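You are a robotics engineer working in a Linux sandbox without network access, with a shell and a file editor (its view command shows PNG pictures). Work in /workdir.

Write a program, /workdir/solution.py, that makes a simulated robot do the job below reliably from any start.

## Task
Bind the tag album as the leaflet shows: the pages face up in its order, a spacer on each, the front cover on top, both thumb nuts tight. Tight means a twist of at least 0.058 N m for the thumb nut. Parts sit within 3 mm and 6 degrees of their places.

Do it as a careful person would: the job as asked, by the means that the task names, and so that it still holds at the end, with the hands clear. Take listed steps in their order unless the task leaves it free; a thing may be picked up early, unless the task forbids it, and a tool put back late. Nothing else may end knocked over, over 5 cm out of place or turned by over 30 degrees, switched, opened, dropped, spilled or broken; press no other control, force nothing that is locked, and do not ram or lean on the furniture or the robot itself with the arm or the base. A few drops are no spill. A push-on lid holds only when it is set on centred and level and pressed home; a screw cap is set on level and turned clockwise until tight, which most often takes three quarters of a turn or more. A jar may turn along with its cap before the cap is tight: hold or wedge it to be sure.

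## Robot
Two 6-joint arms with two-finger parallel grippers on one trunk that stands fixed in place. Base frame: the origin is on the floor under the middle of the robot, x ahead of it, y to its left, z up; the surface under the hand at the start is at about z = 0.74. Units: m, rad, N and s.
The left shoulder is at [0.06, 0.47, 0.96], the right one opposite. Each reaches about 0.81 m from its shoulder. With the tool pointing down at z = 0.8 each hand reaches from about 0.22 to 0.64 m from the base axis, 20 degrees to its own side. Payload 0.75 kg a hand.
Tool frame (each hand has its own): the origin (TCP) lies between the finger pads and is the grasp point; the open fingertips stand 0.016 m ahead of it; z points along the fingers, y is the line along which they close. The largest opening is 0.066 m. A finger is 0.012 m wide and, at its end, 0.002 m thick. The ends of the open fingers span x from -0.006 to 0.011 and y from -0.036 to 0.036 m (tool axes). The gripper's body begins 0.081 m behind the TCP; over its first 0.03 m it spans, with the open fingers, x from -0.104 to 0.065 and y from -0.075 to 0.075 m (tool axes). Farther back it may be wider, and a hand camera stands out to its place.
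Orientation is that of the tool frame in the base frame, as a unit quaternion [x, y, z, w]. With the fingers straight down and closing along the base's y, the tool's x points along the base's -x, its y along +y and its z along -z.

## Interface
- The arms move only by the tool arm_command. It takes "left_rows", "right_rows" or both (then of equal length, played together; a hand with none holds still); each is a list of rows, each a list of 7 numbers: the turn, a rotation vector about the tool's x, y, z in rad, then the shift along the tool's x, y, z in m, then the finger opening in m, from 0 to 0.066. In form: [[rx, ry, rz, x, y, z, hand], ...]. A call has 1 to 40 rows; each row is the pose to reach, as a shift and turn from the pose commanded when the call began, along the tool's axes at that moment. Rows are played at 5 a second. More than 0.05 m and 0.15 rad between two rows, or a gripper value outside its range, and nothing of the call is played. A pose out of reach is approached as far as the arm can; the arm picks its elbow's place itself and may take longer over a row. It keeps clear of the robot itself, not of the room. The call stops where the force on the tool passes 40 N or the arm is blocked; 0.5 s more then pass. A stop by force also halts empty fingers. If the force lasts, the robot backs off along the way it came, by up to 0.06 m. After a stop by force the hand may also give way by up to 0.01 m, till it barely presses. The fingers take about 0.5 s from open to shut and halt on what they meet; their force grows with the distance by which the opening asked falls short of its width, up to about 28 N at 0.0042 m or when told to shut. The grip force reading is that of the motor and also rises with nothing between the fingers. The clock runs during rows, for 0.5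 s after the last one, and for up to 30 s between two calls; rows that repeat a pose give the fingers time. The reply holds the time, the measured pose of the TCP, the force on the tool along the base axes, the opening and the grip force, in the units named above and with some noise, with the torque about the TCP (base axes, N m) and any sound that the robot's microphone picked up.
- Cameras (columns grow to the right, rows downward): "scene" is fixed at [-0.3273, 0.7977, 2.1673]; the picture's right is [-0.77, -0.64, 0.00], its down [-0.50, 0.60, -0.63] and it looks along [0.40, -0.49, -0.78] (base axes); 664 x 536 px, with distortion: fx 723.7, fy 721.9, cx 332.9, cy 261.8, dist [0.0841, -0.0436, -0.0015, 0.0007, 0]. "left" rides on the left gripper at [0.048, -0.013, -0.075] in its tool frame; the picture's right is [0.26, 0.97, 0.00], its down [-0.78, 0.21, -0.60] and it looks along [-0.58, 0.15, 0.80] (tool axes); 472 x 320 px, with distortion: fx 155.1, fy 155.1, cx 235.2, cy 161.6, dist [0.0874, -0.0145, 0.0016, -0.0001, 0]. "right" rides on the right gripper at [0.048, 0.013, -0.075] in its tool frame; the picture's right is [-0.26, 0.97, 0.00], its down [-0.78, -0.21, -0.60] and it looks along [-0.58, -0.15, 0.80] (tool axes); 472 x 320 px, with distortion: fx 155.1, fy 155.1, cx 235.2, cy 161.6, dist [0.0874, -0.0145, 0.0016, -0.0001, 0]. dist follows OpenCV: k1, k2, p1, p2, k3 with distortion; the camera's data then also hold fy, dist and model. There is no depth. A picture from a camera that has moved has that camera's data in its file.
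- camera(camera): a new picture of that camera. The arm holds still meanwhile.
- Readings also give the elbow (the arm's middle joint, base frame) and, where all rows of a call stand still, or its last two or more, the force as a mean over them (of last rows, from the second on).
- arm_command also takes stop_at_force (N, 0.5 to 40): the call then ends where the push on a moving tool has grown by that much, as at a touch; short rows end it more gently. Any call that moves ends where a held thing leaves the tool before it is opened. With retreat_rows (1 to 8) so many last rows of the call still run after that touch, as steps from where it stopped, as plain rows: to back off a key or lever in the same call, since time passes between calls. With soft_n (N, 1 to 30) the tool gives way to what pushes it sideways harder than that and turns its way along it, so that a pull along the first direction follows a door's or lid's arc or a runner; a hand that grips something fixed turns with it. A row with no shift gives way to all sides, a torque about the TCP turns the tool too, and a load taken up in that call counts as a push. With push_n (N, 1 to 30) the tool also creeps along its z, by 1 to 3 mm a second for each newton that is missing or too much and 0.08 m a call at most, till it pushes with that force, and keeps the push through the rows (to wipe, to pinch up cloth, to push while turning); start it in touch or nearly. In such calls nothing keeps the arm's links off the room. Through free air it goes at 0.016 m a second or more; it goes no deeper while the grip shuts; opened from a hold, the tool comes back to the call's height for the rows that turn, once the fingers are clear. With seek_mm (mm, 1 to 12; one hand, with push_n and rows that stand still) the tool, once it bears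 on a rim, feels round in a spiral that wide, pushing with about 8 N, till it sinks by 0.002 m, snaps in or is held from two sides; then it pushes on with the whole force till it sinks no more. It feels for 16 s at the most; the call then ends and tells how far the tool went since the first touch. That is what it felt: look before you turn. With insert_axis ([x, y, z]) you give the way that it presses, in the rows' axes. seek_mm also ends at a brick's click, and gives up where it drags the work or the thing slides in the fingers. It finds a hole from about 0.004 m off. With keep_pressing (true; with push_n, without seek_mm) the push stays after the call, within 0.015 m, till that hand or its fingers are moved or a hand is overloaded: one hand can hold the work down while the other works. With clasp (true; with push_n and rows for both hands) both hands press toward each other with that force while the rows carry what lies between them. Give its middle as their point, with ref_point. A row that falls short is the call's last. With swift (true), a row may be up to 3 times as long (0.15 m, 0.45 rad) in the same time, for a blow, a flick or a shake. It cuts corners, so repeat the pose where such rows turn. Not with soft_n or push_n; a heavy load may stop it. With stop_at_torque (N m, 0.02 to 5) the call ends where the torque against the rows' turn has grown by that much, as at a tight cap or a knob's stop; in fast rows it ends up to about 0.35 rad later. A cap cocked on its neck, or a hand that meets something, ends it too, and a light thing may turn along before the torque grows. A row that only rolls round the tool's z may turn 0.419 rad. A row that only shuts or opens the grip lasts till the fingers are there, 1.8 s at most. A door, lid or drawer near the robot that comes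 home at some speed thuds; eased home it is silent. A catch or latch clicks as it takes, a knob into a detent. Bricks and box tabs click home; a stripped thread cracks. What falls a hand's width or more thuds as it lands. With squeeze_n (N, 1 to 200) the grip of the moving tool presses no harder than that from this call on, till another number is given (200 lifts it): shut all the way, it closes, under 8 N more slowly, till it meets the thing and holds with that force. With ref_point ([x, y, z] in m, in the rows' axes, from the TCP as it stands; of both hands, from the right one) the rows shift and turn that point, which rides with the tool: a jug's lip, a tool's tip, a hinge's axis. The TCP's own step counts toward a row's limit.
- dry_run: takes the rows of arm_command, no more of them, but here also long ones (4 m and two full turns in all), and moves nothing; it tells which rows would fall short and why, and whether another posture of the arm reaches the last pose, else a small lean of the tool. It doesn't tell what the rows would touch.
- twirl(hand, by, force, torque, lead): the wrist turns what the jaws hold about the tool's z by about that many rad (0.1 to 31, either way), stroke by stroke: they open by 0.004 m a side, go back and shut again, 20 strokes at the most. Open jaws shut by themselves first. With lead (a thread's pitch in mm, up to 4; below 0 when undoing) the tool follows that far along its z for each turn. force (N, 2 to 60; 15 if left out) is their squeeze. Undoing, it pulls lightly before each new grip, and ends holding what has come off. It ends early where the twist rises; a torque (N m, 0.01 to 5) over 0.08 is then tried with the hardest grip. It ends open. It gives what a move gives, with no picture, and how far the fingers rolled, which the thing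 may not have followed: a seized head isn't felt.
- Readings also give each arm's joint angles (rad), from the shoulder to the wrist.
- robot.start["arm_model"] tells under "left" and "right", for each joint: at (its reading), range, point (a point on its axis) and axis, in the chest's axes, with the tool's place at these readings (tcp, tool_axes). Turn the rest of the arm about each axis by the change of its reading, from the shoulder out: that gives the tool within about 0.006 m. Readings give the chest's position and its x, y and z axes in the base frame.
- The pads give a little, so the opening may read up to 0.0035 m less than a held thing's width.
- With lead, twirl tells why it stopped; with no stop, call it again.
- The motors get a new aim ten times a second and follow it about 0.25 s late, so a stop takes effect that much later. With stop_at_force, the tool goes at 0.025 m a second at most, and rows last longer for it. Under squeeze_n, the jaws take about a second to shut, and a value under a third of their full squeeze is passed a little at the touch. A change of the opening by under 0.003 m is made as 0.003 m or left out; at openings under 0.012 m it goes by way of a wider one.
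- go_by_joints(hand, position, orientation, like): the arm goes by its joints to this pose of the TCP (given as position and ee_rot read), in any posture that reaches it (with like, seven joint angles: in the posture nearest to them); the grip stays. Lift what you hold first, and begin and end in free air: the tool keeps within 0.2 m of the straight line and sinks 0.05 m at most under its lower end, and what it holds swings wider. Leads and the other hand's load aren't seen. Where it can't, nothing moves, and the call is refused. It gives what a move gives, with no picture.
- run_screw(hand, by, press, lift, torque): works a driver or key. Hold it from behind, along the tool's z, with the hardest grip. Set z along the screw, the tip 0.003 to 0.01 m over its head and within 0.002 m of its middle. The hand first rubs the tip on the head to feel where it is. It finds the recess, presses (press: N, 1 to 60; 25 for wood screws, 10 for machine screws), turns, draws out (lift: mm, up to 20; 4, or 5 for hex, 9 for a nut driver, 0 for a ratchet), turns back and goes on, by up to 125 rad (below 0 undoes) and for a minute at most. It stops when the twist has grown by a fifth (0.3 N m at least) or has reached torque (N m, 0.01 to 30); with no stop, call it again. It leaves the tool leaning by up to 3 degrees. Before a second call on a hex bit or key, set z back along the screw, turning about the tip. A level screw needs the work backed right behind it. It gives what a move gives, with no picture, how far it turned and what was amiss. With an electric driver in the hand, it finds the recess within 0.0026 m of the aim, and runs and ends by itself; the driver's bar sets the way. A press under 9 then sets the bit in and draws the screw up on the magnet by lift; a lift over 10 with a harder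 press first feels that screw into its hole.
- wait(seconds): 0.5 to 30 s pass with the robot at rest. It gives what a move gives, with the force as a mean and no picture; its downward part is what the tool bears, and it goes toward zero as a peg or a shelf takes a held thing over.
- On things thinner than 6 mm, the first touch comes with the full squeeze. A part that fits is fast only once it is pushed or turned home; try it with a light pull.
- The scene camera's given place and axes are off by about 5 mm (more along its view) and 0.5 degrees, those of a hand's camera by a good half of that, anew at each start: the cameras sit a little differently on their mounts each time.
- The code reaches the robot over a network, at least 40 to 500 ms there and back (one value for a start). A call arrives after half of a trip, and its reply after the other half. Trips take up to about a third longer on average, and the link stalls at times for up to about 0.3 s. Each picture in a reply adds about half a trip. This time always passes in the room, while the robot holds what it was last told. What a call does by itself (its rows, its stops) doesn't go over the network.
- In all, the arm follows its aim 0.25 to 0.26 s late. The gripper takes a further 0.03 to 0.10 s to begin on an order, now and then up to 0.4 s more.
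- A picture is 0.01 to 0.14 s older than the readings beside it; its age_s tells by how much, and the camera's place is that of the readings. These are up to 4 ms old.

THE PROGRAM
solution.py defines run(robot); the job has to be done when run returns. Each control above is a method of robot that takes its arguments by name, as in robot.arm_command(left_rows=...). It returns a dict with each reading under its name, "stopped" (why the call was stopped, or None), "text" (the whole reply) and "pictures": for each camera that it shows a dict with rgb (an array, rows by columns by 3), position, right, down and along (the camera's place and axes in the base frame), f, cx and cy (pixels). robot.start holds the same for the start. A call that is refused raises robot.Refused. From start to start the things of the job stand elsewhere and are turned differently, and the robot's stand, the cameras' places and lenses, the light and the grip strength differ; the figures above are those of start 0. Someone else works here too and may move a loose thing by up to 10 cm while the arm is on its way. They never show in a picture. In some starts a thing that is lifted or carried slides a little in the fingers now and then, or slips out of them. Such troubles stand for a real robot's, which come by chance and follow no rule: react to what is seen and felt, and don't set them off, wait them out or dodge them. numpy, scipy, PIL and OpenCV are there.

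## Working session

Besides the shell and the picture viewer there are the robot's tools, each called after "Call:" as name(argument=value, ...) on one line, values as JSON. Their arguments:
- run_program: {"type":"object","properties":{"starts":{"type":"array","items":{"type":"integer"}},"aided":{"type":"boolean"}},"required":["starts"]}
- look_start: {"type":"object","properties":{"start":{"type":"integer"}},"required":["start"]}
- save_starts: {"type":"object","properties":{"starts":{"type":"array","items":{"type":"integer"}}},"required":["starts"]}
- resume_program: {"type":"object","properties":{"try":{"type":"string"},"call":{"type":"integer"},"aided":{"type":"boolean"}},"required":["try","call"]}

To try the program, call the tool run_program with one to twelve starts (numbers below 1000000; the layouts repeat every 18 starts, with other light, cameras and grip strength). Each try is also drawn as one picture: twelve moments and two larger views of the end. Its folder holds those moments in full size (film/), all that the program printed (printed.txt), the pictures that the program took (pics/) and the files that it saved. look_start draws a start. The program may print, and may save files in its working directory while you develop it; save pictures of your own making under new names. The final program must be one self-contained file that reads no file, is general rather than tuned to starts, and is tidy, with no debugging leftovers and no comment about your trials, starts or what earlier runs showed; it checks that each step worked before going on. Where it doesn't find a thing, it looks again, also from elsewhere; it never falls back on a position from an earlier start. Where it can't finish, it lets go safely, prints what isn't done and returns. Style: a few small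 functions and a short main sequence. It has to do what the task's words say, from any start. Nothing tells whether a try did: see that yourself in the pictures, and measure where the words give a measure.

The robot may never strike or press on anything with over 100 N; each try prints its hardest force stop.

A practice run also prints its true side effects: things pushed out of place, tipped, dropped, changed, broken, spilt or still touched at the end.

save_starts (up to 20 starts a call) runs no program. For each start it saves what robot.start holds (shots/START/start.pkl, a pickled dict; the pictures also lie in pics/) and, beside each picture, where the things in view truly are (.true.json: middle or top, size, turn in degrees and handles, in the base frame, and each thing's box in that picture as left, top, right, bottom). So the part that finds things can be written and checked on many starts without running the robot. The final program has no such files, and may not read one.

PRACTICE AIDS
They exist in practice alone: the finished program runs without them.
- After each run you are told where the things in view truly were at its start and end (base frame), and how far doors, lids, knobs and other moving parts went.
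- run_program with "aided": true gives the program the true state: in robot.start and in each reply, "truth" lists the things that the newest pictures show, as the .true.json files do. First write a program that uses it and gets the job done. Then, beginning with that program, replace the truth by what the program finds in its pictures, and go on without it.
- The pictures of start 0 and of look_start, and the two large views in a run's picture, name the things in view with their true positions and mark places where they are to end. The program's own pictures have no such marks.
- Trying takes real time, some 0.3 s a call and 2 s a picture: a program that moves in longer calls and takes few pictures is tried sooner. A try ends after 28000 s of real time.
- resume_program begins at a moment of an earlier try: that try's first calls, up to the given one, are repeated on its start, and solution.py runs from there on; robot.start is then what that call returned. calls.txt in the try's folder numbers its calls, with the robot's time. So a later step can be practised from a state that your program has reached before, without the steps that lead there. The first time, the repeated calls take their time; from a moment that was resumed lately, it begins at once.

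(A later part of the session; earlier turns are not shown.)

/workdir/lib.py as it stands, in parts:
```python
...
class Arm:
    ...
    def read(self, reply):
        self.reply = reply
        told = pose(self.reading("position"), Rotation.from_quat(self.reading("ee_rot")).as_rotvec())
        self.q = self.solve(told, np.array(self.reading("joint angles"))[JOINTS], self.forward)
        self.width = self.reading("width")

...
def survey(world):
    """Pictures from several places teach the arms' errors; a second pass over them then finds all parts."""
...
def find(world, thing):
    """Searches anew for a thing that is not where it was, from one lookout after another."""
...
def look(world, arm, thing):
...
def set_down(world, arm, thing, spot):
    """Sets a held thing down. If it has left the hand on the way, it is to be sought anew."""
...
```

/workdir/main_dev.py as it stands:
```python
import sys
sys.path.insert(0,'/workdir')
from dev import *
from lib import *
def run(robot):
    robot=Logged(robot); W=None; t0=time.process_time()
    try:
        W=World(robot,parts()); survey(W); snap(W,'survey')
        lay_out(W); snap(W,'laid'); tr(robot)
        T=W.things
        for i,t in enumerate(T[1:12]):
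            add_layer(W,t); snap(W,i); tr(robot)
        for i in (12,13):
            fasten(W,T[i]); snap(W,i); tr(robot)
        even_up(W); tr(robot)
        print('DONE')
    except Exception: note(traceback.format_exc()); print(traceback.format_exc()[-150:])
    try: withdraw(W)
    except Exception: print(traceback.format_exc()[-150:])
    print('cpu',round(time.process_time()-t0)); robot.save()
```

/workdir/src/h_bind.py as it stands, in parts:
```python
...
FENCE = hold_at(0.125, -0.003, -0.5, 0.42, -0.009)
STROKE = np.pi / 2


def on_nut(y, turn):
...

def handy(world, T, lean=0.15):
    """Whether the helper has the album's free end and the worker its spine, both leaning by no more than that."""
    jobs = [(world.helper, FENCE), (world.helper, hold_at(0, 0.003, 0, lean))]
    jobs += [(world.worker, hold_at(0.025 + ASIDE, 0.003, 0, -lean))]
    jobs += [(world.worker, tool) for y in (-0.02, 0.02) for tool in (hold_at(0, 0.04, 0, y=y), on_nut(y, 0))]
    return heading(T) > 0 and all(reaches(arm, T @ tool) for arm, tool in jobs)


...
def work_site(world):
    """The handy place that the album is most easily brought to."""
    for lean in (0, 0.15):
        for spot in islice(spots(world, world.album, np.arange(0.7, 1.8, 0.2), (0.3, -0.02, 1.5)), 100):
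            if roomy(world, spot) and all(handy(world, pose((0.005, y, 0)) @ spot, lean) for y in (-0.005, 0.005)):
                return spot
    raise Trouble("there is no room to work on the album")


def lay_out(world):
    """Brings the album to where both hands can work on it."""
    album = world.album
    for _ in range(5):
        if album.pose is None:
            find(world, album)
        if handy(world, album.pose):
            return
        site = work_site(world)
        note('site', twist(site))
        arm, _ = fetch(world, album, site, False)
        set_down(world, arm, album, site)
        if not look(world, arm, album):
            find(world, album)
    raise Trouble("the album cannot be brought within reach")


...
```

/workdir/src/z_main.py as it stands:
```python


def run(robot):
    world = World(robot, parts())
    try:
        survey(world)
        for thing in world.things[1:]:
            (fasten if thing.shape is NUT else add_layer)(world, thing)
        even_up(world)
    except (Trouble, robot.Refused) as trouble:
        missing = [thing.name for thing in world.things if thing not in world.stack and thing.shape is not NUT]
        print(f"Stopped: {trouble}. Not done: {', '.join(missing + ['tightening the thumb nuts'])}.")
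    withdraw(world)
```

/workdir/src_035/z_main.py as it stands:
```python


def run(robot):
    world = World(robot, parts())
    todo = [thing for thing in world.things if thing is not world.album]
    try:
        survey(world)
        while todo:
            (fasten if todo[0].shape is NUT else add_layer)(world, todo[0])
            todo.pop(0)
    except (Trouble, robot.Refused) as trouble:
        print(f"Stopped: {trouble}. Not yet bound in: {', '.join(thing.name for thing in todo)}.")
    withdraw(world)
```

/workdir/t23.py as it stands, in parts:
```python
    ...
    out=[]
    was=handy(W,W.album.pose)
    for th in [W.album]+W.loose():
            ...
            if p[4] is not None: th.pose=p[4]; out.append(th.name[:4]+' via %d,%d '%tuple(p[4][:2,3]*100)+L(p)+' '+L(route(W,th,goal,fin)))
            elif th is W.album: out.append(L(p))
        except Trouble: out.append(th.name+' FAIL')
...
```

```bash
cd /workdir; cat > ed.py <<'P'
def sub(f,a,b,n=1):
    s=open('/workdir/src/'+f).read(); assert s.count(a)==n,(f,a,s.count(a)); open('/workdir/src/'+f,'w').write(s.replace(a,b))
P
python3 - <<'P'
from ed import sub
sub('h_bind.py','STROKE = np.pi / 2\n','STROKE = np.pi / 2\nLEANS = (0, 0.15, 0.3)\n')
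sub('h_bind.py','def handy(world, T, lean=0.15):','def handy(world, T, lean):')
sub('h_bind.py','both leaning by no more than that','both leaning by that much')
sub('h_bind.py','for lean in (0, 0.15):','for lean in LEANS:')
sub('h_bind.py','''def lay_out(world):
    """Brings the album to where both hands can work on it."""''','''def lay_out(world, leans=LEANS):
    """Brings the album to where both hands can work on it, unless they can with one of these leans."""''')
sub('h_bind.py','''        if handy(world, album.pose):
            return
        site = work_site(world)
''','''        if any(handy(world, album.pose, lean) for lean in leans):
            return
        site = work_site(world)
''')
sub('h_bind.py','''        set_down(world, arm, album, site)
''','''        set_down(world, arm, album, site)
        leans = LEANS
''')
sub('z_main.py','        survey(world)\n','        survey(world)\n        lay_out(world, LEANS[:1])\n')
sub('h_bind.py','''        if not look(world, arm, album):
            find(world, album)
    raise''','''        if album.pose is not None and not look(world, arm, album):
            find(world, album)
    raise''')
P
sed -i 's/lay_out(W);/lay_out(W,LEANS[:1]);/' main_dev.py; sed -i 's/handy(W,W.album.pose)/handy(W,W.album.pose,0)/; s/elif th is W.album: out/elif th is W.album or p[1][2,2]>-0.999 and th.shape is not SPACER: out/' t23.py; sh mk.sh; python3 t23.py
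```

```text
0 False 0.31 [34. -2.] 1.5 ['back via 42,9 l0.15/5 l0.00/39', 'thum via 42,-9 r0.15/18 r0.00/18'] 3.0
1 False 0.255 [30. -2.] 1.5 ['l0.00/39', 'thum via 42,-7 r0.15/18 r0.00/18'] 1.8
2 False 0.27 [30. -2.] 1.5 ['l0.00/39'] 0.7
3 False 0.26 [30. -2.] 1.5 ['l0.00/39'] 0.7
4 False 0.239 [30. -2.] 1.5 ['l0.00/39'] 0.7
5 False 0.326 [36. -2.] 1.5 ['r0.00/39', 'spac via 45,10 l0.30/18 l0.15/58', 'thum via 42,-9 r0.15/18 r0.00/18'] 3.1
6 False 0.324 [36. -6.] 1.5 ['r0.15/5', 'spac via 45,4 l0.45/18 l0.15/58'] 2.3
7 False 0.273 [31. -2.] 1.5 ['l0.00/39', 'thum via 42,-7 r0.15/18 r0.00/18'] 1.7
8 False 0.326 [36. -3.] 1.5 ['back via 42,7 l0.15/5 l0.00/39', 'thum via 42,-9 r0.15/18 r0.00/18'] 4.3
9 False 0.244 [29. -6.] 1.7 ['r0.00/5'] 0.8
10 False 0.326 [36. -2.] 1.5 ['l0.00/5', 'thum via 42,-8 r0.15/18 r0.00/18', 'thum via 42,-8 r0.30/18 r0.00/18'] 3.4
11 False 0.231 [30. -3.] 1.5 ['l0.00/39'] 0.7
12 False 0.281 [32. -2.] 1.5 ['l0.00/39', 'thum via 42,-7 r0.30/18 r0.00/18'] 1.2
13 False 0.274 [31. -2.] 1.5 ['r0.30/5'] 0.8
14 False 0.277 [31. -2.] 1.5 ['l0.00/39', 'thum via 41,-8 r0.15/18 r0.00/18'] 1.5
15 False 0.326 [36. -2.] 1.5 ['r0.00/39', 'spac via 45,8 l0.15/18 l0.15/58', 'thum via 42,-9 r0.15/18 r0.00/18'] 2.9
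16 False 0.322 [36. -2.] 1.5 ['l0.15/5', 'thum via 43,-7 r0.15/18 r0.00/18', 'thum via 43,-7 r0.30/18 r0.00/18'] 3.6
17 False 0.254 [30. -2.] 1.5 ['r0.00/39'] 0.7
```

```bash
cd /workdir; ls; ls src; wc -l src/*; cat mk.sh; cat main_dev.py; cat build.py
```

```text
R.txt
__pycache__
ba.pkl
ba.py
build.py
col.pkl
ctl.py
dbg.py
dev.py
ds.py
ed.py
ev.sh
final.py
fv.py
kin.py
lib.py
main_dev.py
mk.sh
mont.py
pics
plot.py
runs
shots
solution.py
src
src_035
start0
t1.py
t1.txt
t10.py
t11.py
t12.py
t13.py
t14.py
t15.py
t16.py
t17.py
t18.py
t19.py
t2.py
t20.py
t21.py
t22.py
t23.py
t24.py
t25.py
t26.py
t27.py
t28.py
t29.py
t3.py
t30.py
t31.py
t32.py
t33.py
t34.py
t35.py
t36.py
t37.py
t38.py
t39.py
t4.py
t40.py
t41.py
t42.py
t43.py
t44.py
t45.py
t46.py
t47.py
t5.py
t6.py
t7.py
t8.py
t9.py
tv.sh
v
vis0.py
a_geo.py
b_parts.py
c_view.py
d_arm.py
e_world.py
f_survey.py
g_grasp.py
h_bind.py
m_dbg.py
z_main.py
   60 src/a_geo.py
   38 src/b_parts.py
  179 src/c_view.py
  194 src/d_arm.py
  162 src/e_world.py
  124 src/f_survey.py
  203 src/g_grasp.py
  252 src/h_bind.py
   17 src/m_dbg.py
   14 src/z_main.py
 1243 total
cat src/[a-m]_*.py > lib.py
import sys
sys.path.insert(0,'/workdir')
from dev import *
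from lib import *
def run(robot):
    robot=Logged(robot); W=None; t0=time.process_time()
    try:
        W=World(robot,parts()); survey(W); snap(W,'survey')
        lay_out(W,LEANS[:1]); snap(W,'laid'); tr(robot)
        T=W.things
        for i,t in enumerate(T[1:12]):
            add_layer(W,t); snap(W,i); tr(robot)
        for i in (12,13):
            fasten(W,T[i]); snap(W,i); tr(robot)
        even_up(W); tr(robot)
        print('DONE')
    except Exception: note(traceback.format_exc()); print(traceback.format_exc()[-150:])
    try: withdraw(W)
    except Exception: print(traceback.format_exc()[-150:])
    print('cpu',round(time.process_time()-t0)); robot.save()
"""Builds final.py: the sources without the development hooks."""
import glob,re
s=''.join(open(f).read() for f in sorted(glob.glob('/workdir/src/[a-lz]_*.py')))
out=[]
for l in s.split('\n'):
    t=l.strip()
    if re.match(r'(note|dbg|probe)\(|self\.(last|score) = ',t): continue
    l=re.sub(r'; (dbg|note|probe)\(.*\)$','',l)
    out.append(l)
s='\n'.join(out).replace('for k in range(45)','for _ in range(45)')
s=s.replace('''        ok = self.see(arm, view, top)
        if not ok:''','''        if not self.see(arm, view, top):''').replace('found, score, support = view.locate','found, _, support = view.locate')
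assert not re.search(r'\b(note|dbg|probe)\(',s)
open('/workdir/final.py','w').write(s); compile(s,'final','exec'); print(len(s.split('\n')),'lines')
```

```bash
cd /workdir; sh mk.sh; cp main_dev.py solution.py; cat src/a_geo.py src/b_parts.py src/c_view.py src/d_arm.py
```

```text
from contextlib import suppress
from itertools import chain, islice, product

import cv2
import numpy as np
from numpy.linalg import inv, norm
from scipy.ndimage import map_coordinates
from scipy.spatial import ConvexHull
from scipy.spatial.transform import Rotation

MM = 0.001
TABLE, BOARD, RISER = 0.740, 0.748, 0.756


# ---------------------------------------------------------------- geometry

def pose(shift=(0, 0, 0), turn=(0, 0, 0)):
    T = np.eye(4)
    T[:3, :3] = cv2.Rodrigues(np.array(turn, float))[0]
    T[:3, 3] = shift
    return T


def flat(x=0.0, y=0.0, z=0.0, yaw=0.0):
    return pose((x, y, z), (0, 0, yaw))


def up(height):
    return pose((0, 0, height))


def nudge(step):
    return pose(step[:3], step[3:])


def twist(T):
    return np.r_[T[:3, 3], Rotation.from_matrix(T[:3, :3]).as_rotvec()]


def carry(T, points):
    return points @ T[:3, :3].T + T[:3, 3]


def heading(T):
    return np.arctan2(T[1, 0], T[0, 0])


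def slope(function, size, step=1e-5):
    """Value and numerical Jacobian of a function at zero."""
    value = function(np.zeros(size))
    return value, np.stack([(function(d) - value) / step for d in np.eye(size) * step], -1)


def block(x0, x1, half_width, depth=0.0):
    return np.array([(x, y, z) for x in (x0, x1) for y in (-half_width, half_width) for z in (0, -depth)]) * MM


def lathe(y, *rings):
    angles = np.arange(24) * np.pi / 12
    return np.array([(r * np.cos(a), y + r * np.sin(a), z) for r, z in rings for a in angles]) * MM


# ---------------------------------------------------------------- the parts

class Shape:
    """A part's frame lies on its top face between the holes, with x towards the free end."""

    def __init__(self, body, label=None, holes=True):
        self.body, self.label = body, label
        self.middle = np.r_[body.mean(0)[:2], 0]
        self.radius = norm(body[:, :2] - self.middle[:2], axis=1).max()
        self.thick = -body[:, 2].min()
        gaps = [lathe(y, (3.5, 0), (3.5, -self.thick / MM)) for y in (-17, 17) if holes] + ([] if label is None else [label])
        self.pieces = [(body, 1)] + [(gap, -1) for gap in gaps]


PAGE = Shape(block(-10, 116, 29, 2.25), block(14, 76, 23.1))
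FRONT = Shape(block(-10, 125, 29, 3), block(17, 122, 26.1))
BACK = Shape(block(-10, 125, 29, 3), block(19.2, 121.1, 24.9), holes=False)
SPACER = Shape(block(-9, 9, 29, 5))
NUT = Shape(lathe(0, (6.5, 0), (9, -3), (9, -13.5)), holes=False)
POST = 0.051
BOOK = block(-13, 128, 32, 62) + (0, 0, 0.059)
FINGER = np.array([(8.8, 0, 15.7), (8.8, 1.5, 15.7), (-1.15, 0, 15.7), (-1.15, 1.5, 15.7),
                   (14.9, 0, -14), (14.9, 13.7, -14), (-11.15, 2.6, -14), (-11.15, 13.7, -14)]) * MM
TIPS = np.array([3, 0, 15.7]) * MM
PALM = np.array(list(product(np.linspace(-104, 65, 9), np.linspace(-75, 75, 7), [-75]))) * MM

# log(red / green), log(blue / green), log brightness over the surroundings
COLOURS = {"pink": (0.33, 0.03, 0.15), "yellow": (0.15, -0.68, 0.03), "green": (-0.16, -0.24, -0.03),
           "blue": (-0.16, 0.15, 0.04), "purple": (0.20, 0.26, 0.05), "teal": (-0.33, -0.04, -0.2),
           "brown": (0.30, -0.20, -0.48), "brass": (0.30, -0.88, -0.45), "white": (0.04, -0.10, 0.3),
           "board": (0.15, -0.28, 0.15), "table": (0.26, -0.38, -0.05), "black": (0.1, -0.1, -1.6)}


def post(y, height):
    """What shows of a post above a stack of that height, in the back cover's frame."""
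    return lathe(y / MM, (1.7, POST / MM), (2.5, POST / MM - 0.8), (2.5, max(height / MM, 30))), 1


# ---------------------------------------------------------------- pictures

ROUGH = np.diag([0.005, 0.005, 0.003, 0.02, 0.02, 0.06]) ** 2


def fingers(opening):
    return [(FINGER + (0, opening / 2, 0)) * (1, side, 1) for side in (-1, 1)]


class View:
    """One picture of a hand's camera. Poses given to it are in the camera's frame."""

    def __init__(self, shot):
        self.shot, self.screens = shot, []
        rgb = np.asarray(shot["rgb"], np.float32)
        self.light = (rgb / 255) ** 2.2
        light = np.log(cv2.GaussianBlur(rgb, (0, 0), 0.6) + 8)
        bright = light.mean(-1)
        lit = (bright > 4.0).astype(np.float32)
        around = cv2.blur(bright * lit + 0.005, (91, 91)) / cv2.blur(lit + 0.001, (91, 91))
        look = np.stack([light[..., 0] - light[..., 1], light[..., 2] - light[..., 1], bright - around], -1)
        scale = np.float32((0.09, 0.1, 0.3))
        odds = np.float32(list(COLOURS.values())) / scale
        odds = np.moveaxis(look / scale @ odds.T - (odds ** 2).sum(1) / 2, -1, 0)
        odds = np.exp(odds - odds.max(0))
        self.maps = dict(zip(COLOURS, odds / odds.sum(0)))
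        self.maps["yellow"] += self.maps["brass"]
        self.maps["loose nut"] = self.maps["yellow"] + self.maps["teal"]  # a nut on a cover, real or drawn, does not stand out

    def pixels(self, points):
        depth = np.maximum(points[..., 2], 1e-3)
        x, y = points[..., 0] / depth, points[..., 1] / depth
        k1, k2, p1, p2, k3 = self.shot["dist"]
        r = np.minimum(x * x + y * y, 4.0)
        grow = 1 + r * (k1 + r * (k2 + r * k3))
        return np.stack([self.shot["f"] * (x * grow + 2 * p1 * x * y + p2 * (r + 2 * x * x)) + self.shot["cx"],
                         self.shot["fy"] * (y * grow + p1 * (r + 2 * y * y) + 2 * p2 * x * y) + self.shot["cy"]], -1)

    def screen(self, corners):
        """Notes a convex body that hides what lies behind it."""
        if corners[:, 2].min() > 0:
            self.screens.append(ConvexHull(corners[:, :2] / corners[:, 2:]).equations)

    def shows(self, points, margin=3):
        rays = points / np.maximum(points[..., 2:], 1e-3)
        at = self.pixels(points)
        free = ((at > margin) & (at < np.array(self.light.shape[1::-1]) - margin)).all(-1)
        for sides in self.screens:
            free &= (rays @ sides.T).max(-1) > margin / self.shot["f"]
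        return free

    def sample(self, image, at):
        if image.ndim == 3:
            return np.stack([self.sample(image[..., c], at) for c in range(3)], -1)
        return map_coordinates(image, (at[..., 1], at[..., 0]), order=1, mode="nearest")

    def outline(self, T, piece, sense):
        """Points on the outline of a convex piece, their pixels, and the normals that lead off the part."""
        corners = carry(T, piece)
        rays = corners[:, :2] / np.maximum(corners[:, 2:], 1e-3)
        ring = cv2.convexHull(rays.astype(np.float32), returnPoints=False)[:, 0]
        ring = np.r_[ring, ring[0]]
        length = np.r_[0, np.cumsum(norm(np.diff(rays[ring], axis=0), axis=1))] * self.shot["f"]
        marks = np.linspace(0, length[-1], int(np.clip(length[-1] / 2.5, 8, 160)), endpoint=False)
        points = np.stack([np.interp(marks + np.c_[[-1.5, 0, 1.5]], length, piece[ring, i], period=length[-1])
                           for i in range(3)], -1)
        before, at, after = self.pixels(carry(T, points))
        along = after - before
        smooth = norm(along, axis=1) > 0.92 * (norm(at - before, axis=1) + norm(after - at, axis=1))
        normals = sense * along[:, ::-1] * (1, -1) / (norm(along, axis=1)[:, None] + 1e-9)
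        points = points[1]
        if sense < 0:  # what shows through a hole is bounded by the rims opposite to its outer outline
            points[:, 2] = piece[:, 2].min() - points[:, 2]
        keep = smooth & self.shows(carry(T, points))
        return points[keep], self.pixels(carry(T, points[keep])), normals[keep]

    def edges(self, at, normals, colour, reach):
        """How far along each normal the part's colour ends, and whether there is a clear edge."""
        steps = np.arange(-reach - 2, reach + 2.1, 0.5)
        line = at[:, None] + normals[:, None] * steps[:, None]
        aside = normals[:, None, ::-1] * (0.7, -0.7)
        light = (self.sample(self.light, line + aside) + self.sample(self.light, line - aside)) / 2
        like = self.sample(self.maps[colour], line)
        jump = norm(light[:, 5:-1] - light[:, 1:-5], axis=-1)
        inner = jump[:, 1:-1]
        contrast = inner / np.sqrt((light[:, 6:-2] + light[:, 2:-6]).mean(-1) + 1e-3)
        worth = np.sqrt(contrast) * (0.3 + np.maximum(like[:, :-8] - like[:, 8:], -0.25))
        worth *= (inner >= jump[:, :-2]) * (inner >= jump[:, 2:]) * np.exp(-0.5 * (steps[4:-4] / reach) ** 2)
        rows, best = np.arange(len(at)), worth.argmax(1)
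        a, b, c = (jump[rows, best + k] for k in range(3))
        offset = steps[4:-4][best] + 0.25 * (c - a) / np.maximum(2 * b - a - c, 1e-6)
        return offset, (worth[rows, best] > 0) & (contrast[rows, best] > 0.055)

    def fit(self, T, pieces, colour, prior, spread, reaches=(4, 3, 2, 2)):
        """Lays outlines on the picture's edges. Gives the pose, what the edges alone tell, and their support."""
        for reach in reaches:
            points, at, normals = (np.concatenate(p) for p in zip(*(self.outline(T, *piece) for piece in pieces)))
            if len(points) < 8:
                return None
            offset, clear = self.edges(at, normals, colour, reach)
            J = slope(lambda d: (self.pixels(carry(T @ nudge(d), points)) * normals).sum(1), 6)[1]
            step, firm = np.zeros(6), inv(spread)
            for scale in (reach, reach / 2, reach / 4, reach / 4):
                weight = clear / (1 + ((offset - J @ step) / scale) ** 2) / 0.7 ** 2
                known, pull = J.T @ (J * weight[:, None]), J.T @ (weight * offset)
                step = np.linalg.solve(known + firm, pull + firm @ twist(inv(T) @ prior))
            T = T @ nudge(step)
        good = clear & (np.abs(offset - J @ step) < 0.9)
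        self.last = (at + normals * offset[:, None], at + normals * (J @ step)[:, None], good, normals, points, T, pieces, colour, list(self.screens), {k: v for k, v in self.shot.items() if k != 'rgb'})
        return T, known, pull - known @ step, good.mean()

    def locate(self, T, thing, reach, swing, thorough=False):
        """A thing's pose close to a guess, and how well its colour and its edges bear that out."""
        shift, score = match([(self, T)], thing.shape, thing.colour, reach, swing)
        if score < 0.25 * in_sight(self, T, thing.shape):
            return None, score, 0.0
        shifts = [shift, flat()] + [flat(x, y) for x, y in product((-0.005, 0, 0.005), repeat=2) if (x or y) and thorough]
        found, support = self.best_fit([T @ shift for shift in shifts], thing.shape, thing.colour, ROUGH)
        return found, score, support

    def best_fit(self, starts, shape, colour, spread):
        """The best supported fit from several starting poses, the likeliest first, and its support."""
        best = (None, 0.0)
        for T in starts:
            found = self.fit(T, shape.pieces, colour, T, spread)
            if found and found[3] > 1.08 * best[1]:
                best = (found[0], found[3])
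            if best[1] > 0.85:
                break
        return best


def in_sight(view, T, shape):
    """The share of a shape that a picture shows from close enough."""
    points = carry(T, shape.middle + (shape.body - shape.middle) * np.linspace(0.2, 1, 5)[:, None, None])
    return view.shows(points).mean() if points[..., 2].min() > 0.01 and points[..., 2].mean() < 0.33 else 0.0


def match(sights, shape, colour, reach, swing, taken=()):
    """The shift (within reach along x and y) and turn (within swing) that best lay a shape on its colour.

    Each sight is a picture with the same unshifted pose as it lies before that camera. Taken are bodies,
    in that pose's frame, that account for the colour where they lie.
    """
    cell = max(np.max(reach) / 250, shape.radius / 50, 0.7 * MM)
    size, span = int((shape.radius + 5 * MM) / cell), (np.ones(2) * reach / cell).astype(int)
    x, y = np.meshgrid(*(np.arange(-size - n, size + n + 1) * cell for n in span))
    plane, total, weights = np.stack([x, y, 0 * x], -1), 0, 1e-6
    for view, T in sights:
        points = carry(T, plane + shape.middle - (0, 0, shape.thick / 2))
        like = view.maps[colour] - (0 if shape.label is None else 0.5 * view.maps["white"])
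        weight = view.shows(points, 1) / norm(points, axis=-1) ** 4
        total, weights = total + weight * view.sample(like, view.pixels(points)), weights + weight
    like, window = (total / weights).astype(np.float32), plane[span[1]:-span[1], span[0]:-span[0]]
    for body in taken:
        corners = cv2.convexHull(((body - shape.middle)[:, :2] / cell + span + size).round().astype(np.int32))
        cv2.fillConvexPoly(like, corners, 0)
        cv2.polylines(like, [corners], True, 0, int(0.008 / cell))
    steps = 0 if shape is NUT else int(swing * shape.radius / (2 * cell))
    best = (-np.inf,)
    for yaw in np.arange(-steps, steps + 1) * swing / max(steps, 1):
        scores = cv2.matchTemplate(like, stencil(shape, carry(flat(yaw=-yaw), window)), cv2.TM_CCORR)
        _, score, _, place = cv2.minMaxLoc(scores)
        best = max(best, (score, *(place - span) * cell, yaw))
    score, dx, dy, yaw = best
    return pose(shape.middle) @ flat(dx, dy, 0, yaw) @ pose(-shape.middle), score


def stencil(shape, points):
    """Weights that favour a shape's face and count against its label and its surroundings."""
    def beyond(box):
        return (np.abs(points + shape.middle - box.mean(0)) - np.ptp(box, axis=0) / 2)[..., :2].max(-1)

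    out = norm(points, axis=-1) - shape.radius if shape is NUT else beyond(shape.body)
    against = [(out > MM) & (out < 5 * MM)] + ([] if shape.label is None else [beyond(shape.label) < 0])
    face = (out < 0) & (shape.label is None or beyond(shape.label) > 3.2 * MM)
    return (face / face.sum() - sum(a / a.sum() for a in against) / len(against)).astype(np.float32)


# ---------------------------------------------------------------- the arms

JOINTS, STEERING = [0, 1, 3, 4, 5, 6], [0, 1, 4, 5]
DROOP = np.array([0, -12, 4, 0, -4, 0]) * 1e-3
FRICTION = np.array([2.5, 17, 8.5, 3, 3.5, 3.5]) * 1e-3
DOWN = np.diag([-1.0, 1, -1, 1])
OPEN = 0.066
# errors of an arm: joint zeros, sag under its weight, local remainder, camera mount
ERRORS = np.r_[0.02, 0.02, 0.02, 0.04, 0.04, 0.05, 0.04, 0.04, 0.05, [0.0012] * 3, [0.005] * 3, [0.004] * 3, [0.005] * 3]
LOCAL = slice(9, 15)


class Trouble(Exception):
    """A step that cannot be done."""


class Arm:
    """Joint readings on one side, true poses on the other, and the errors that lie between them."""

    def __init__(self, robot, side, errors):
        self.robot, self.side, self.errors = robot, side, errors
        start, model = robot.start, robot.start["arm_model"][side]
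        self.rest, self.limits, self.axes, self.points = (np.array(model[key])[JOINTS]
                                                          for key in ("at", "range", "axis", "point"))
        self.points += start["chest position"]
        self.axes /= norm(self.axes, axis=1)[:, None]
        self.tool = pose(np.add(model["tcp"], start["chest position"]),
                         Rotation.from_matrix(np.transpose(model["tool_axes"])).as_rotvec())
        self.lead, self.friction, self.grip, self.load = DROOP.copy(), FRICTION.copy(), OPEN, None
        self.read(start)
        shot = start["pictures"][side]
        lens = pose(shot["position"], Rotation.from_matrix(np.c_[shot["right"], shot["down"], shot["along"]]).as_rotvec())
        self.lens = inv(self.forward(self.q)) @ lens

    def forward(self, q):
        T = np.eye(4)
        for axis, point, angle in zip(self.axes, self.points, q - self.rest):
            joint = pose(turn=axis * angle)
            joint[:3, 3] = point - joint[:3, :3] @ point
            T = T @ joint
        return T @ self.tool

    def hand(self, q=None, errors=None):
        """True pose of the tool."""
        q, e = self.q if q is None else q, self.errors if errors is None else errors
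        upper, fore, tool = np.sin(np.cumsum(q[[1, 2, 4]]) + (0.2, 0, 0)) * (0.3, 0.3, 0.2)
        bend = e[:6].copy()
        bend[[1, 2, 4]] += e[6:9] * (upper + 0.6 * fore + 0.25 * tool - 0.35, fore + 0.4 * tool - 0.25, tool)
        T = self.forward(q + bend)
        return pose(T[:3, 3] + e[9:12], e[12:15]) @ pose(-T[:3, 3]) @ T

    def mount(self, errors=None):
        e = self.errors if errors is None else errors
        return pose(e[15:18]) @ self.lens @ pose(turn=e[18:21])

    def before(self, errors=None):
        """Turns poses in the room into poses before the camera."""
        return inv(self.hand(errors=errors) @ self.mount(errors))

    def held(self):
        """Pose of the held thing in the tool's frame. It is kept as the camera saw it."""
        return self.mount() @ self.load

    def solve(self, goal, q, model=None):
        model, q = model or self.hand, np.array(q, float)
        for _ in range(25):
            miss, J = slope(lambda d: twist(inv(goal) @ model(q + d)), 6)
            step = np.linalg.solve(J.T @ J + 1e-7 * np.eye(6), J.T @ miss)
            q -= step / max(1, 2 * np.abs(step).max())
            if np.abs(miss).max() < 1e-3:
                break
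        return q

    def reading(self, key):
        return self.reply[f"{self.side}_{key}"]

    def read(self, reply):
        self.reply = reply
        told = pose(self.reading("position"), Rotation.from_quat(self.reading("ee_rot")).as_rotvec())
        self.q = self.solve(told, np.array(self.reading("joint angles"))[JOINTS], self.forward)
        self.width = self.reading("width")

    def plan(self, goal, spare=0.0):
        """Joint readings for a true pose, or None if it is out of reach or leaves less to spare at the limits."""
        wrist = carry(goal, np.array([0, 0, -0.2])) - self.points[1]
        if norm(wrist) > 0.612 - 0.06 * spare:
            return None
        bearing = np.arctan2(wrist[1], wrist[0]) * self.axes[0, 2]
        seed = np.array([bearing, 0.5, 1.5, 0, 1.1, 0])
        seed[5] = -heading(inv(self.hand(seed)) @ goal)
        q = self.solve(goal, seed)
        q[5] = (q[5] + np.pi) % (2 * np.pi) - np.pi
        inside = (np.minimum(q - self.limits[:, 0], self.limits[:, 1] - q) > 0.04 + 0.4 * spare).all()
        return q if inside and q[2] > 0.35 + spare and q[4] > 0.1 + spare and norm(twist(inv(goal) @ self.hand(q))) < 1e-3 else None

    def eased(self, goal):
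        """Joint readings for a true pose, with the tool leaning a little where it must, or None."""
        across = np.cross((0, 0, 1), goal[:3, 3] - self.points[1])
        tips = carry(goal, TIPS)
        for lean in (0, -0.04, 0.04, -0.08, 0.08, -0.15, 0.15):
            q = self.plan(pose(tips, lean * across / norm(across)) @ pose(-tips) @ goal)
            if q is not None:
                return q
        return None

    def command(self, rows, **options):
        reply = self.robot.arm_command(**{self.side + "_rows": [[*map(float, row), self.grip] for row in rows]}, **options)
        self.read(reply)
        return reply["stopped"]

    def drive(self, path, pace=0.004):
        """Follows joint readings. Before a joint sets off, its aim takes up the friction that it has to overcome."""
        start, last, lead, way = self.q, self.q, self.lead, np.zeros(6)
        band = self.friction * (1, 0.4 + 0.85 * np.sin(path[-1][1] + 0.2), 1, 1, 1, 1)
        aims = [last + lead]
        for q in path:
            moving = np.abs(q - last) > 4e-4
            way = np.where(moving, np.sign(q - last), way)
            lead, before, last = np.where(moving, DROOP + way * band, lead), last, np.where(moving, q, last)
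            for aim in [before + lead, last + lead][len(aims) > 1:]:
                step = twist(inv(self.forward(aims[-1])) @ self.forward(aim))
                rows = max(norm(step[:3]) / min(0.045, 1.5 * pace), norm(step[3:]) / 0.14)
                aims += list(np.linspace(aims[-1], aim, 2 + int(rows))[1:])
        aims += aims[-1:] * 2
        for first in range(0, len(aims) - 1, 30):
            base = inv(self.forward(aims[first]))
            stopped = self.command([np.roll(twist(base @ self.forward(aim)), 3) for aim in aims[first + 1:first + 31]])
            if stopped:
                self.lead = DROOP.copy()
                return stopped
        turned = (way * (self.lead - DROOP) < 0) & (np.abs(last - start) < 0.1)
        self.friction = np.clip(self.friction + 0.15 * turned * way * (last - self.q), FRICTION * 0.4, FRICTION * 1.8)
        moved = way * (self.q - start) > 1e-3
        self.lead = np.where(moved, lead, np.clip(aims[-1] - self.q, DROOP - band, DROOP + band))
        return None

    def move(self, goal, pace=0.025):
        """Takes the tool to a true pose along a straight line, slowing down towards the end."""
        here, end = self.hand()[:3, 3], self.eased(goal)
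        if end is None:
            raise Trouble(f"the {self.side} hand cannot reach {goal[:3, 3].round(3)}")
        goal = self.hand(end)
        length = norm(goal[:3, 3] - here) + 1e-6
        longest, shares = min(pace / length, 0.12 / (np.abs(end - self.q).max() + 1e-6)), [1.0]
        while shares[0] > 0:
            shares.insert(0, shares[0] - min(longest, 0.003 / length + 0.7 * (1 - shares[0])))
        path = []
        for share in shares[1:]:
            q = self.q + share * (end - self.q)
            T = self.hand(q)
            T[:3, 3] = here + share * (goal[:3, 3] - here)
            path.append(self.solve(T, q))
        return self.drive(path, min(pace, 0.004 + length / 4))

    def miss(self, goal, held, q=None):
        """How far something held is from a level goal: along the room's axes, and about the vertical."""
        T = self.hand(q) @ held
        return np.r_[T[:3, 3] - goal[:3, 3], heading(T @ inv(goal))]

    def sink(self, goal, held, depth):
        """A short step down that steers towards the line over a goal. The elbow, which sticks, is left alone."""
        miss, J = slope(lambda d: self.miss(goal, held, self.q + d), 6)
        step = np.zeros(6)
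        step[STEERING] = np.linalg.solve(J[:, STEERING], -np.r_[0.65 * miss[:2], depth, 0.5 * miss[3]])
        return self.drive([self.q + step])

    def glide(self, goal, held, depth, within=0.003):
        """Sinks until something held is that far below a goal or goes no deeper. Astray, it does not pass the goal."""
        stalls = 0
        for _ in range(30):
            miss = self.miss(goal, held)
            note('   glide', miss * 1e3)
            if miss[2] < -depth or stalls > 2 or self.reading("wrist_force")[2] > 10:
                return
            if norm(miss[:2]) > within and 0 < miss[2] < 0.004:
                self.sink(goal, held, -0.004 * (miss[2] < 1.2 * MM))
            else:
                self.sink(goal, held, min(0.0025, miss[2] + depth + 0.0012))
                stalls = stalls + 1 if miss[2] - 0.5 * MM < self.miss(goal, held)[2] < 0.003 else 0

    def relax(self):
        """Aims at the middle of the joints' dead bands, where the arm does not creep."""
        step = twist(inv(self.forward(self.q + self.lead)) @ self.forward(self.q + DROOP))
        self.command([np.roll(step, 3)] * 2)
        self.lead = DROOP.copy()

    def holding(self):
        return self.load is not None and self.width > MM

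    def fingers_to(self, opening, squeeze=12):
        self.grip = opening
        self.command(np.zeros((3, 6)), squeeze_n=squeeze)
```

```bash
cd /workdir; cat src/e_world.py src/f_survey.py
```

```text
# ---------------------------------------------------------------- what is known of the room

LYING = [0.03, 0.03, 0.0003, 0.002, 0.002, 0.2]
STRAYED = [0.03, 0.03, 0.006, 0.05, 0.05, 0.2]
PLAY = np.diag([0.0006, 0.0006, 0.0006, 0.01, 0.02, 0.025]) ** 2


class Thing:
    """A part. Once on the posts, it lies at a known height over its base, the back cover."""

    def __init__(self, name, shape, colour):
        self.name, self.shape, self.colour = name, shape, colour
        self.pose, self.slot, self.base, self.height = None, None, self, 0.0

    def where(self):
        return None if self.base.pose is None else self.base.pose @ up(self.height)


class World:
    """A Kalman filter over both arms' errors and the poses of the things."""

    def __init__(self, robot, things):
        self.robot, self.things, size = robot, things, len(ERRORS)
        self.arms = [Arm(robot, side, np.zeros(size)) for side in ("left", "right")]
        self.helper, self.worker = self.arms
        self.album, self.stack, self.bare = things[0], things[:1], [-0.017, 0.017]
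        self.boards, self.edge, self.leaflet = [], 0.2, 0.7
        for i, arm in enumerate(self.arms):
            arm.slot, arm.seen_from = np.arange(size) + i * size, arm.q
        for i, thing in enumerate(things):
            thing.slot = np.arange(6) + 2 * size + 6 * i
        self.forget()

    def forget(self):
        self.spread = np.diag(np.r_[ERRORS, ERRORS, np.zeros(6 * len(self.things))] ** 2)
        for thing in self.things:
            thing.pose = None

    def place(self, thing, T, doubt=LYING):
        thing.pose = T
        self.spread[thing.slot] = self.spread[:, thing.slot] = 0
        if T is not None:
            self.loosen(thing, doubt)

    def loosen(self, thing, doubt):
        """Adds doubt in a thing's own axes. It is kept in the room's, where a turn of the whole scene stays unseen."""
        link = slope(lambda d: twist(thing.pose @ nudge(d) @ inv(thing.pose)), 6)[1] * doubt
        self.spread[np.ix_(thing.slot, thing.slot)] += link @ link.T

    def correct(self, change):
        for arm in self.arms:
            arm.errors += change[arm.slot]
        for thing in self.things:
            if thing.pose is not None:
                thing.pose = nudge(change[thing.slot]) @ thing.pose

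    def loose(self):
        return [thing for thing in self.things if thing.pose is not None and thing is not self.album]

    def view(self, arm, shot=None):
        view = View(shot or self.robot.camera(camera=arm.side)["pictures"][arm.side])
        keep, local = np.exp(-0.03 - norm(arm.q - arm.seen_from) / 0.8), arm.slot[LOCAL]
        arm.errors[LOCAL] *= keep
        self.spread[local] *= keep
        self.spread[:, local] *= keep
        self.spread[local, local] += (1 - keep ** 2) * ERRORS[LOCAL] ** 2
        arm.seen_from = arm.q
        for finger in fingers(arm.width):
            view.screen(carry(inv(arm.mount()), np.r_[finger[:4], finger[:4] + 2.2 * (finger[4:] - finger[:4])]))
        return view

    def absorb(self, view, slots, predict, start, pieces, colour, needed, play=1e-10 * np.eye(6), **options):
        """Fits outlines near their predicted pose and, given enough support, learns from the fit."""
        def linear():
            T = predict(np.zeros(len(slots)))
            H = slope(lambda d: twist(inv(T) @ predict(d)), len(slots))[1]
            return T, H, H @ self.spread[np.ix_(slots, slots)] @ H.T + play

        prior, _, spread = linear()
        found = view.fit(start, pieces, colour, prior, spread, **options)
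        self.last = (found, prior, spread)
        if found is None or found[3] < needed:
            return False
        T, known, pull, _ = found
        done = np.zeros(len(self.spread))
        for _ in range(3):
            guess, H, spread = linear()
            link, damp = self.spread[:, slots] @ H.T, inv(np.eye(6) + known @ spread)
            change = link @ damp @ (pull + known @ (twist(inv(guess) @ T) + H @ done[slots]))
            self.correct(change - done)
            done = change
        self.spread -= link @ damp @ known @ link.T
        self.spread = (self.spread + self.spread.T) / 2
        return True

    def see_fingers(self, arm, shots):
        """The open fingers' silhouette, which all pictures share, tells how the camera sits."""
        rgb = np.median([shot["rgb"] for shot in shots], 0)
        grey = rgb.mean(-1, keepdims=True)
        view = View(dict(shots[0], rgb=rgb * (grey > 0.6 * np.median(grey[:80]))))
        return self.absorb(view, arm.slot, lambda d: inv(arm.mount(arm.errors + d)), inv(arm.mount()),
                           [(finger, 1) for finger in fingers(arm.width)], "black", 0.4, reaches=(16, 12, 8, 4, 2, 2))

    def seen(self, arm, thing):
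        """The thing's pose before the arm's camera, as a function of changes in the arm's errors and its pose."""
        def predict(d):
            return arm.before(arm.errors + d[:-6]) @ nudge(d[-6:]) @ thing.where()
        return np.r_[arm.slot, thing.base.slot], predict

    def see(self, arm, view, thing, reach=0.012, swing=0.12, steady=False):
        """Looks for a thing close to where it is thought to be. Unless steady, it may have been shifted."""
        T, shape = arm.before() @ thing.where(), thing.shape
        share = in_sight(view, T, shape)
        self.last = None; self.score = (share, 0)
        if share < (0.55 if steady else 0.2):
            return False
        found, score, support = view.locate(T, thing, reach, swing, not steady)
        self.score = (share, score)
        if support < 0.55:
            return False
        if not steady:
            shift = 0.5 * MM + norm((inv(T) @ found)[:2, 3])
            self.loosen(thing.base, [shift, shift, 0, 0, 0, 0.01 + abs(heading(inv(T) @ found))])
        options = {} if thing.base is thing else {"play": PLAY}
        return self.absorb(view, *self.seen(arm, thing), found, shape.pieces, thing.colour, 0.55, **options)

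    def see_album(self, arm, view, reach=0.012):
        """The top layer tells roughly where the posts are, their own outlines tell it exactly."""
        top = self.stack[-1]
        ok = self.see(arm, view, top, reach); dbg('top', self, view)
        if not ok:
            return False
        if self.bare:
            self.absorb(view, *self.seen(arm, self.album), arm.before() @ self.album.pose,
                        [post(y, top.height) for y in self.bare], "brass", 0.4, reaches=(3, 2, 2)); dbg('posts', self, view)
        return True

    def search(self, sights, thing, levels, middle=(0.45, 0), reach=(0.22, 0.5), slack=0.015, doubt=LYING):
        """Looks for a thing in a whole area, in pictures given with the room as it lies before their cameras."""
        shape, colour = thing.shape, "loose nut" if thing.shape is NUT else thing.colour
        taken = [carry(other.where(), other.shape.body) for other in self.things
                 if other.base is not thing.base and other.where() is not None and other.colour == thing.colour]
        taken.append(block(0, 400, 800) + (self.leaflet, 0, 0))
        self.place(thing.base, None)
        for _ in range(4):
            finds = []
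            for start in (flat(*middle, level + shape.thick) @ pose(-shape.middle) for level in levels):
                shift, score = match([(view, before @ start) for view, before in sights], shape, colour, reach, np.pi,
                                     [carry(inv(start), body) for body in taken])
                finds.append((score, start @ shift))
            score, T = max(finds, key=lambda find: find[0])
            self.score = score
            if score < 0.35:
                break
            if any(in_sight(view, before @ T, shape) > 0.55 and score + view.locate(before @ T, thing, slack, 0.2)[2] > 1.25
                   for view, before in sights):
                self.place(thing.base, T @ up(-thing.height), doubt)
                return True
            taken.append(carry(T, shape.body))
        return False


# ---------------------------------------------------------------- finding the parts

ORDER = ["pink", "yellow", "green", "blue", "purple"]
PARKED = (0.36, 0.34, 0.93, 0)
LOOKOUTS = [(0.36, 0.24, 0.92, 0), (0.47, 0.28, 0.90, 0), (0.45, 0.33, 0.90, -1.57), (0.48, 0.20, 0.89, -1.57),
            (0.42, 0.16, 0.90, 1.2), (0.41, 0.07, 0.90, 0), (0.31, 0.11, 0.90, -1.57)]


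def over(arm, x, y, z, yaw):
    """A pose with the fingers down, given for the left arm and mirrored for the right."""
    side = np.sign(arm.points[0, 1])
    return flat(x, y * side, z, yaw * side) @ DOWN


def park(arm):
    rise(arm, 0.87)
    arm.move(over(arm, *PARKED), pace=0.04)


def rise(arm, height):
    here = arm.hand()
    if here[2, 3] < height - 0.005:
        arm.move(pose((0, 0, height - here[2, 3])) @ here)


def survey(world):
    """Pictures from several places teach the arms' errors; a second pass over them then finds all parts."""
    sights = []
    for arm in world.arms:
        park(arm)
    for arm in world.arms:
        for lookout in LOOKOUTS:
            arm.move(over(arm, *lookout), pace=0.04)
            sights.append((arm, arm.reply, world.robot.camera(camera=arm.side)["pictures"][arm.side]))
        park(arm)
    learn(world, sights)


def map_table(world):
    """The parts mark out the two boards, with the table's edge before them and the leaflet's drawings behind."""
    corners = np.concatenate([carry(thing.pose, thing.shape.body) for thing in world.loose()] + [np.zeros((0, 3))])
    world.boards = [corners[side * corners[:, 1] > 0] for side in (1, -1)]
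    if not all(len(board) > 7 for board in world.boards):
        raise Trouble("the parts are nowhere to be seen")
    world.edge, world.leaflet = corners[:, 0].min() - 0.02, corners[:, 0].max() + 0.055


def learn(world, sights):
    now = [arm.reply for arm in world.arms]
    pages = [thing for thing in world.things if thing.shape is PAGE]
    for wanted, reach in ((pages, 0.04), (world.things, 0.015)):
        views = []
        for arm, reply, shot in sights:
            arm.read(reply)
            views.append((world.view(arm, shot), arm.before()))
        world.forget()
        for thing in wanted:
            level = {NUT: BOARD, BACK: TABLE}.get(thing.shape, RISER)
            world.search(views, thing, [level], reach=(0.22, 0.16 if thing.shape is BACK else 0.5), slack=reach)
        for arm in world.arms:
            world.see_fingers(arm, [shot for taker, _, shot in sights if taker is arm])
        for arm, reply, shot in sights:
            arm.read(reply)
            view = world.view(arm, shot)
            for thing in wanted:
                if thing.pose is not None:
                    world.see(arm, view, thing, reach, 0.2, steady=True)
        map_table(world)
    for arm, reply in zip(world.arms, now):
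        arm.read(reply)


def find(world, thing):
    """Searches anew for a thing that is not where it was, from one lookout after another."""
    if thing is world.album:
        thing = [layer for layer in world.stack if layer.shape is not SPACER][-1]
    last = thing.where()
    lookouts = [(arm, over(arm, *lookout)) for arm in world.arms for lookout in LOOKOUTS]
    if last is not None:
        middle = carry(last, thing.shape.middle)
        above = flat(max(middle[0] - 0.04, 0.26), middle[1], 0.91) @ DOWN
        lookouts += [(arm, above) for arm in world.arms if arm.plan(above, 0.2) is not None]
        lookouts.sort(key=lambda pair: norm(carry(pair[1], np.array([-0.04, 0, 0.16])) - middle))
    thing.base.pose = None
    lying = thing.base is world.album
    levels = [TABLE + BACK.thick + thing.height - thing.shape.thick] if lying else [TABLE, BOARD, RISER]
    for arm, lookout in lookouts:
        make_way(world, arm)
        arm.grip = OPEN
        arm.move(lookout, pace=0.04)
        view = world.view(arm)
        see_others(world, arm, view)
        if world.album.pose is not None:
            view.screen(carry(arm.before() @ world.album.pose, BOOK))
        found = world.search([(view, arm.before())], thing, levels, lookout[:2, 3], 0.18, doubt=LYING if lying else STRAYED)
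        note('find', thing.name, found, world.score)
        if found and world.see(arm, view, thing):
            return
        thing.base.pose = None
    raise Trouble(f"the {thing.name} is nowhere to be seen")


def make_way(world, arm):
    """Parks the other arm and lifts this one clear of everything."""
    for other in world.arms:
        if other is not arm and norm(other.hand()[:3, 3] - over(other, *PARKED)[:3, 3]) > 0.03:
            park(other)
    rise(arm, 0.84)


def see_others(world, arm, view, but=None):
    for thing in world.loose():
        if thing is not but:
            world.see(arm, view, thing, 0.005, 0.06, steady=True)


def parts():
    """All parts in the order in which they are bound."""
    things = [Thing("back cover", BACK, "teal")]
    for colour in ORDER:
        things += [Thing(colour + " page", PAGE, colour), Thing("spacer", SPACER, "brown")]
    return things + [Thing("front cover", FRONT, "teal")] + [Thing("thumb nut", NUT, "yellow") for _ in range(2)]
```

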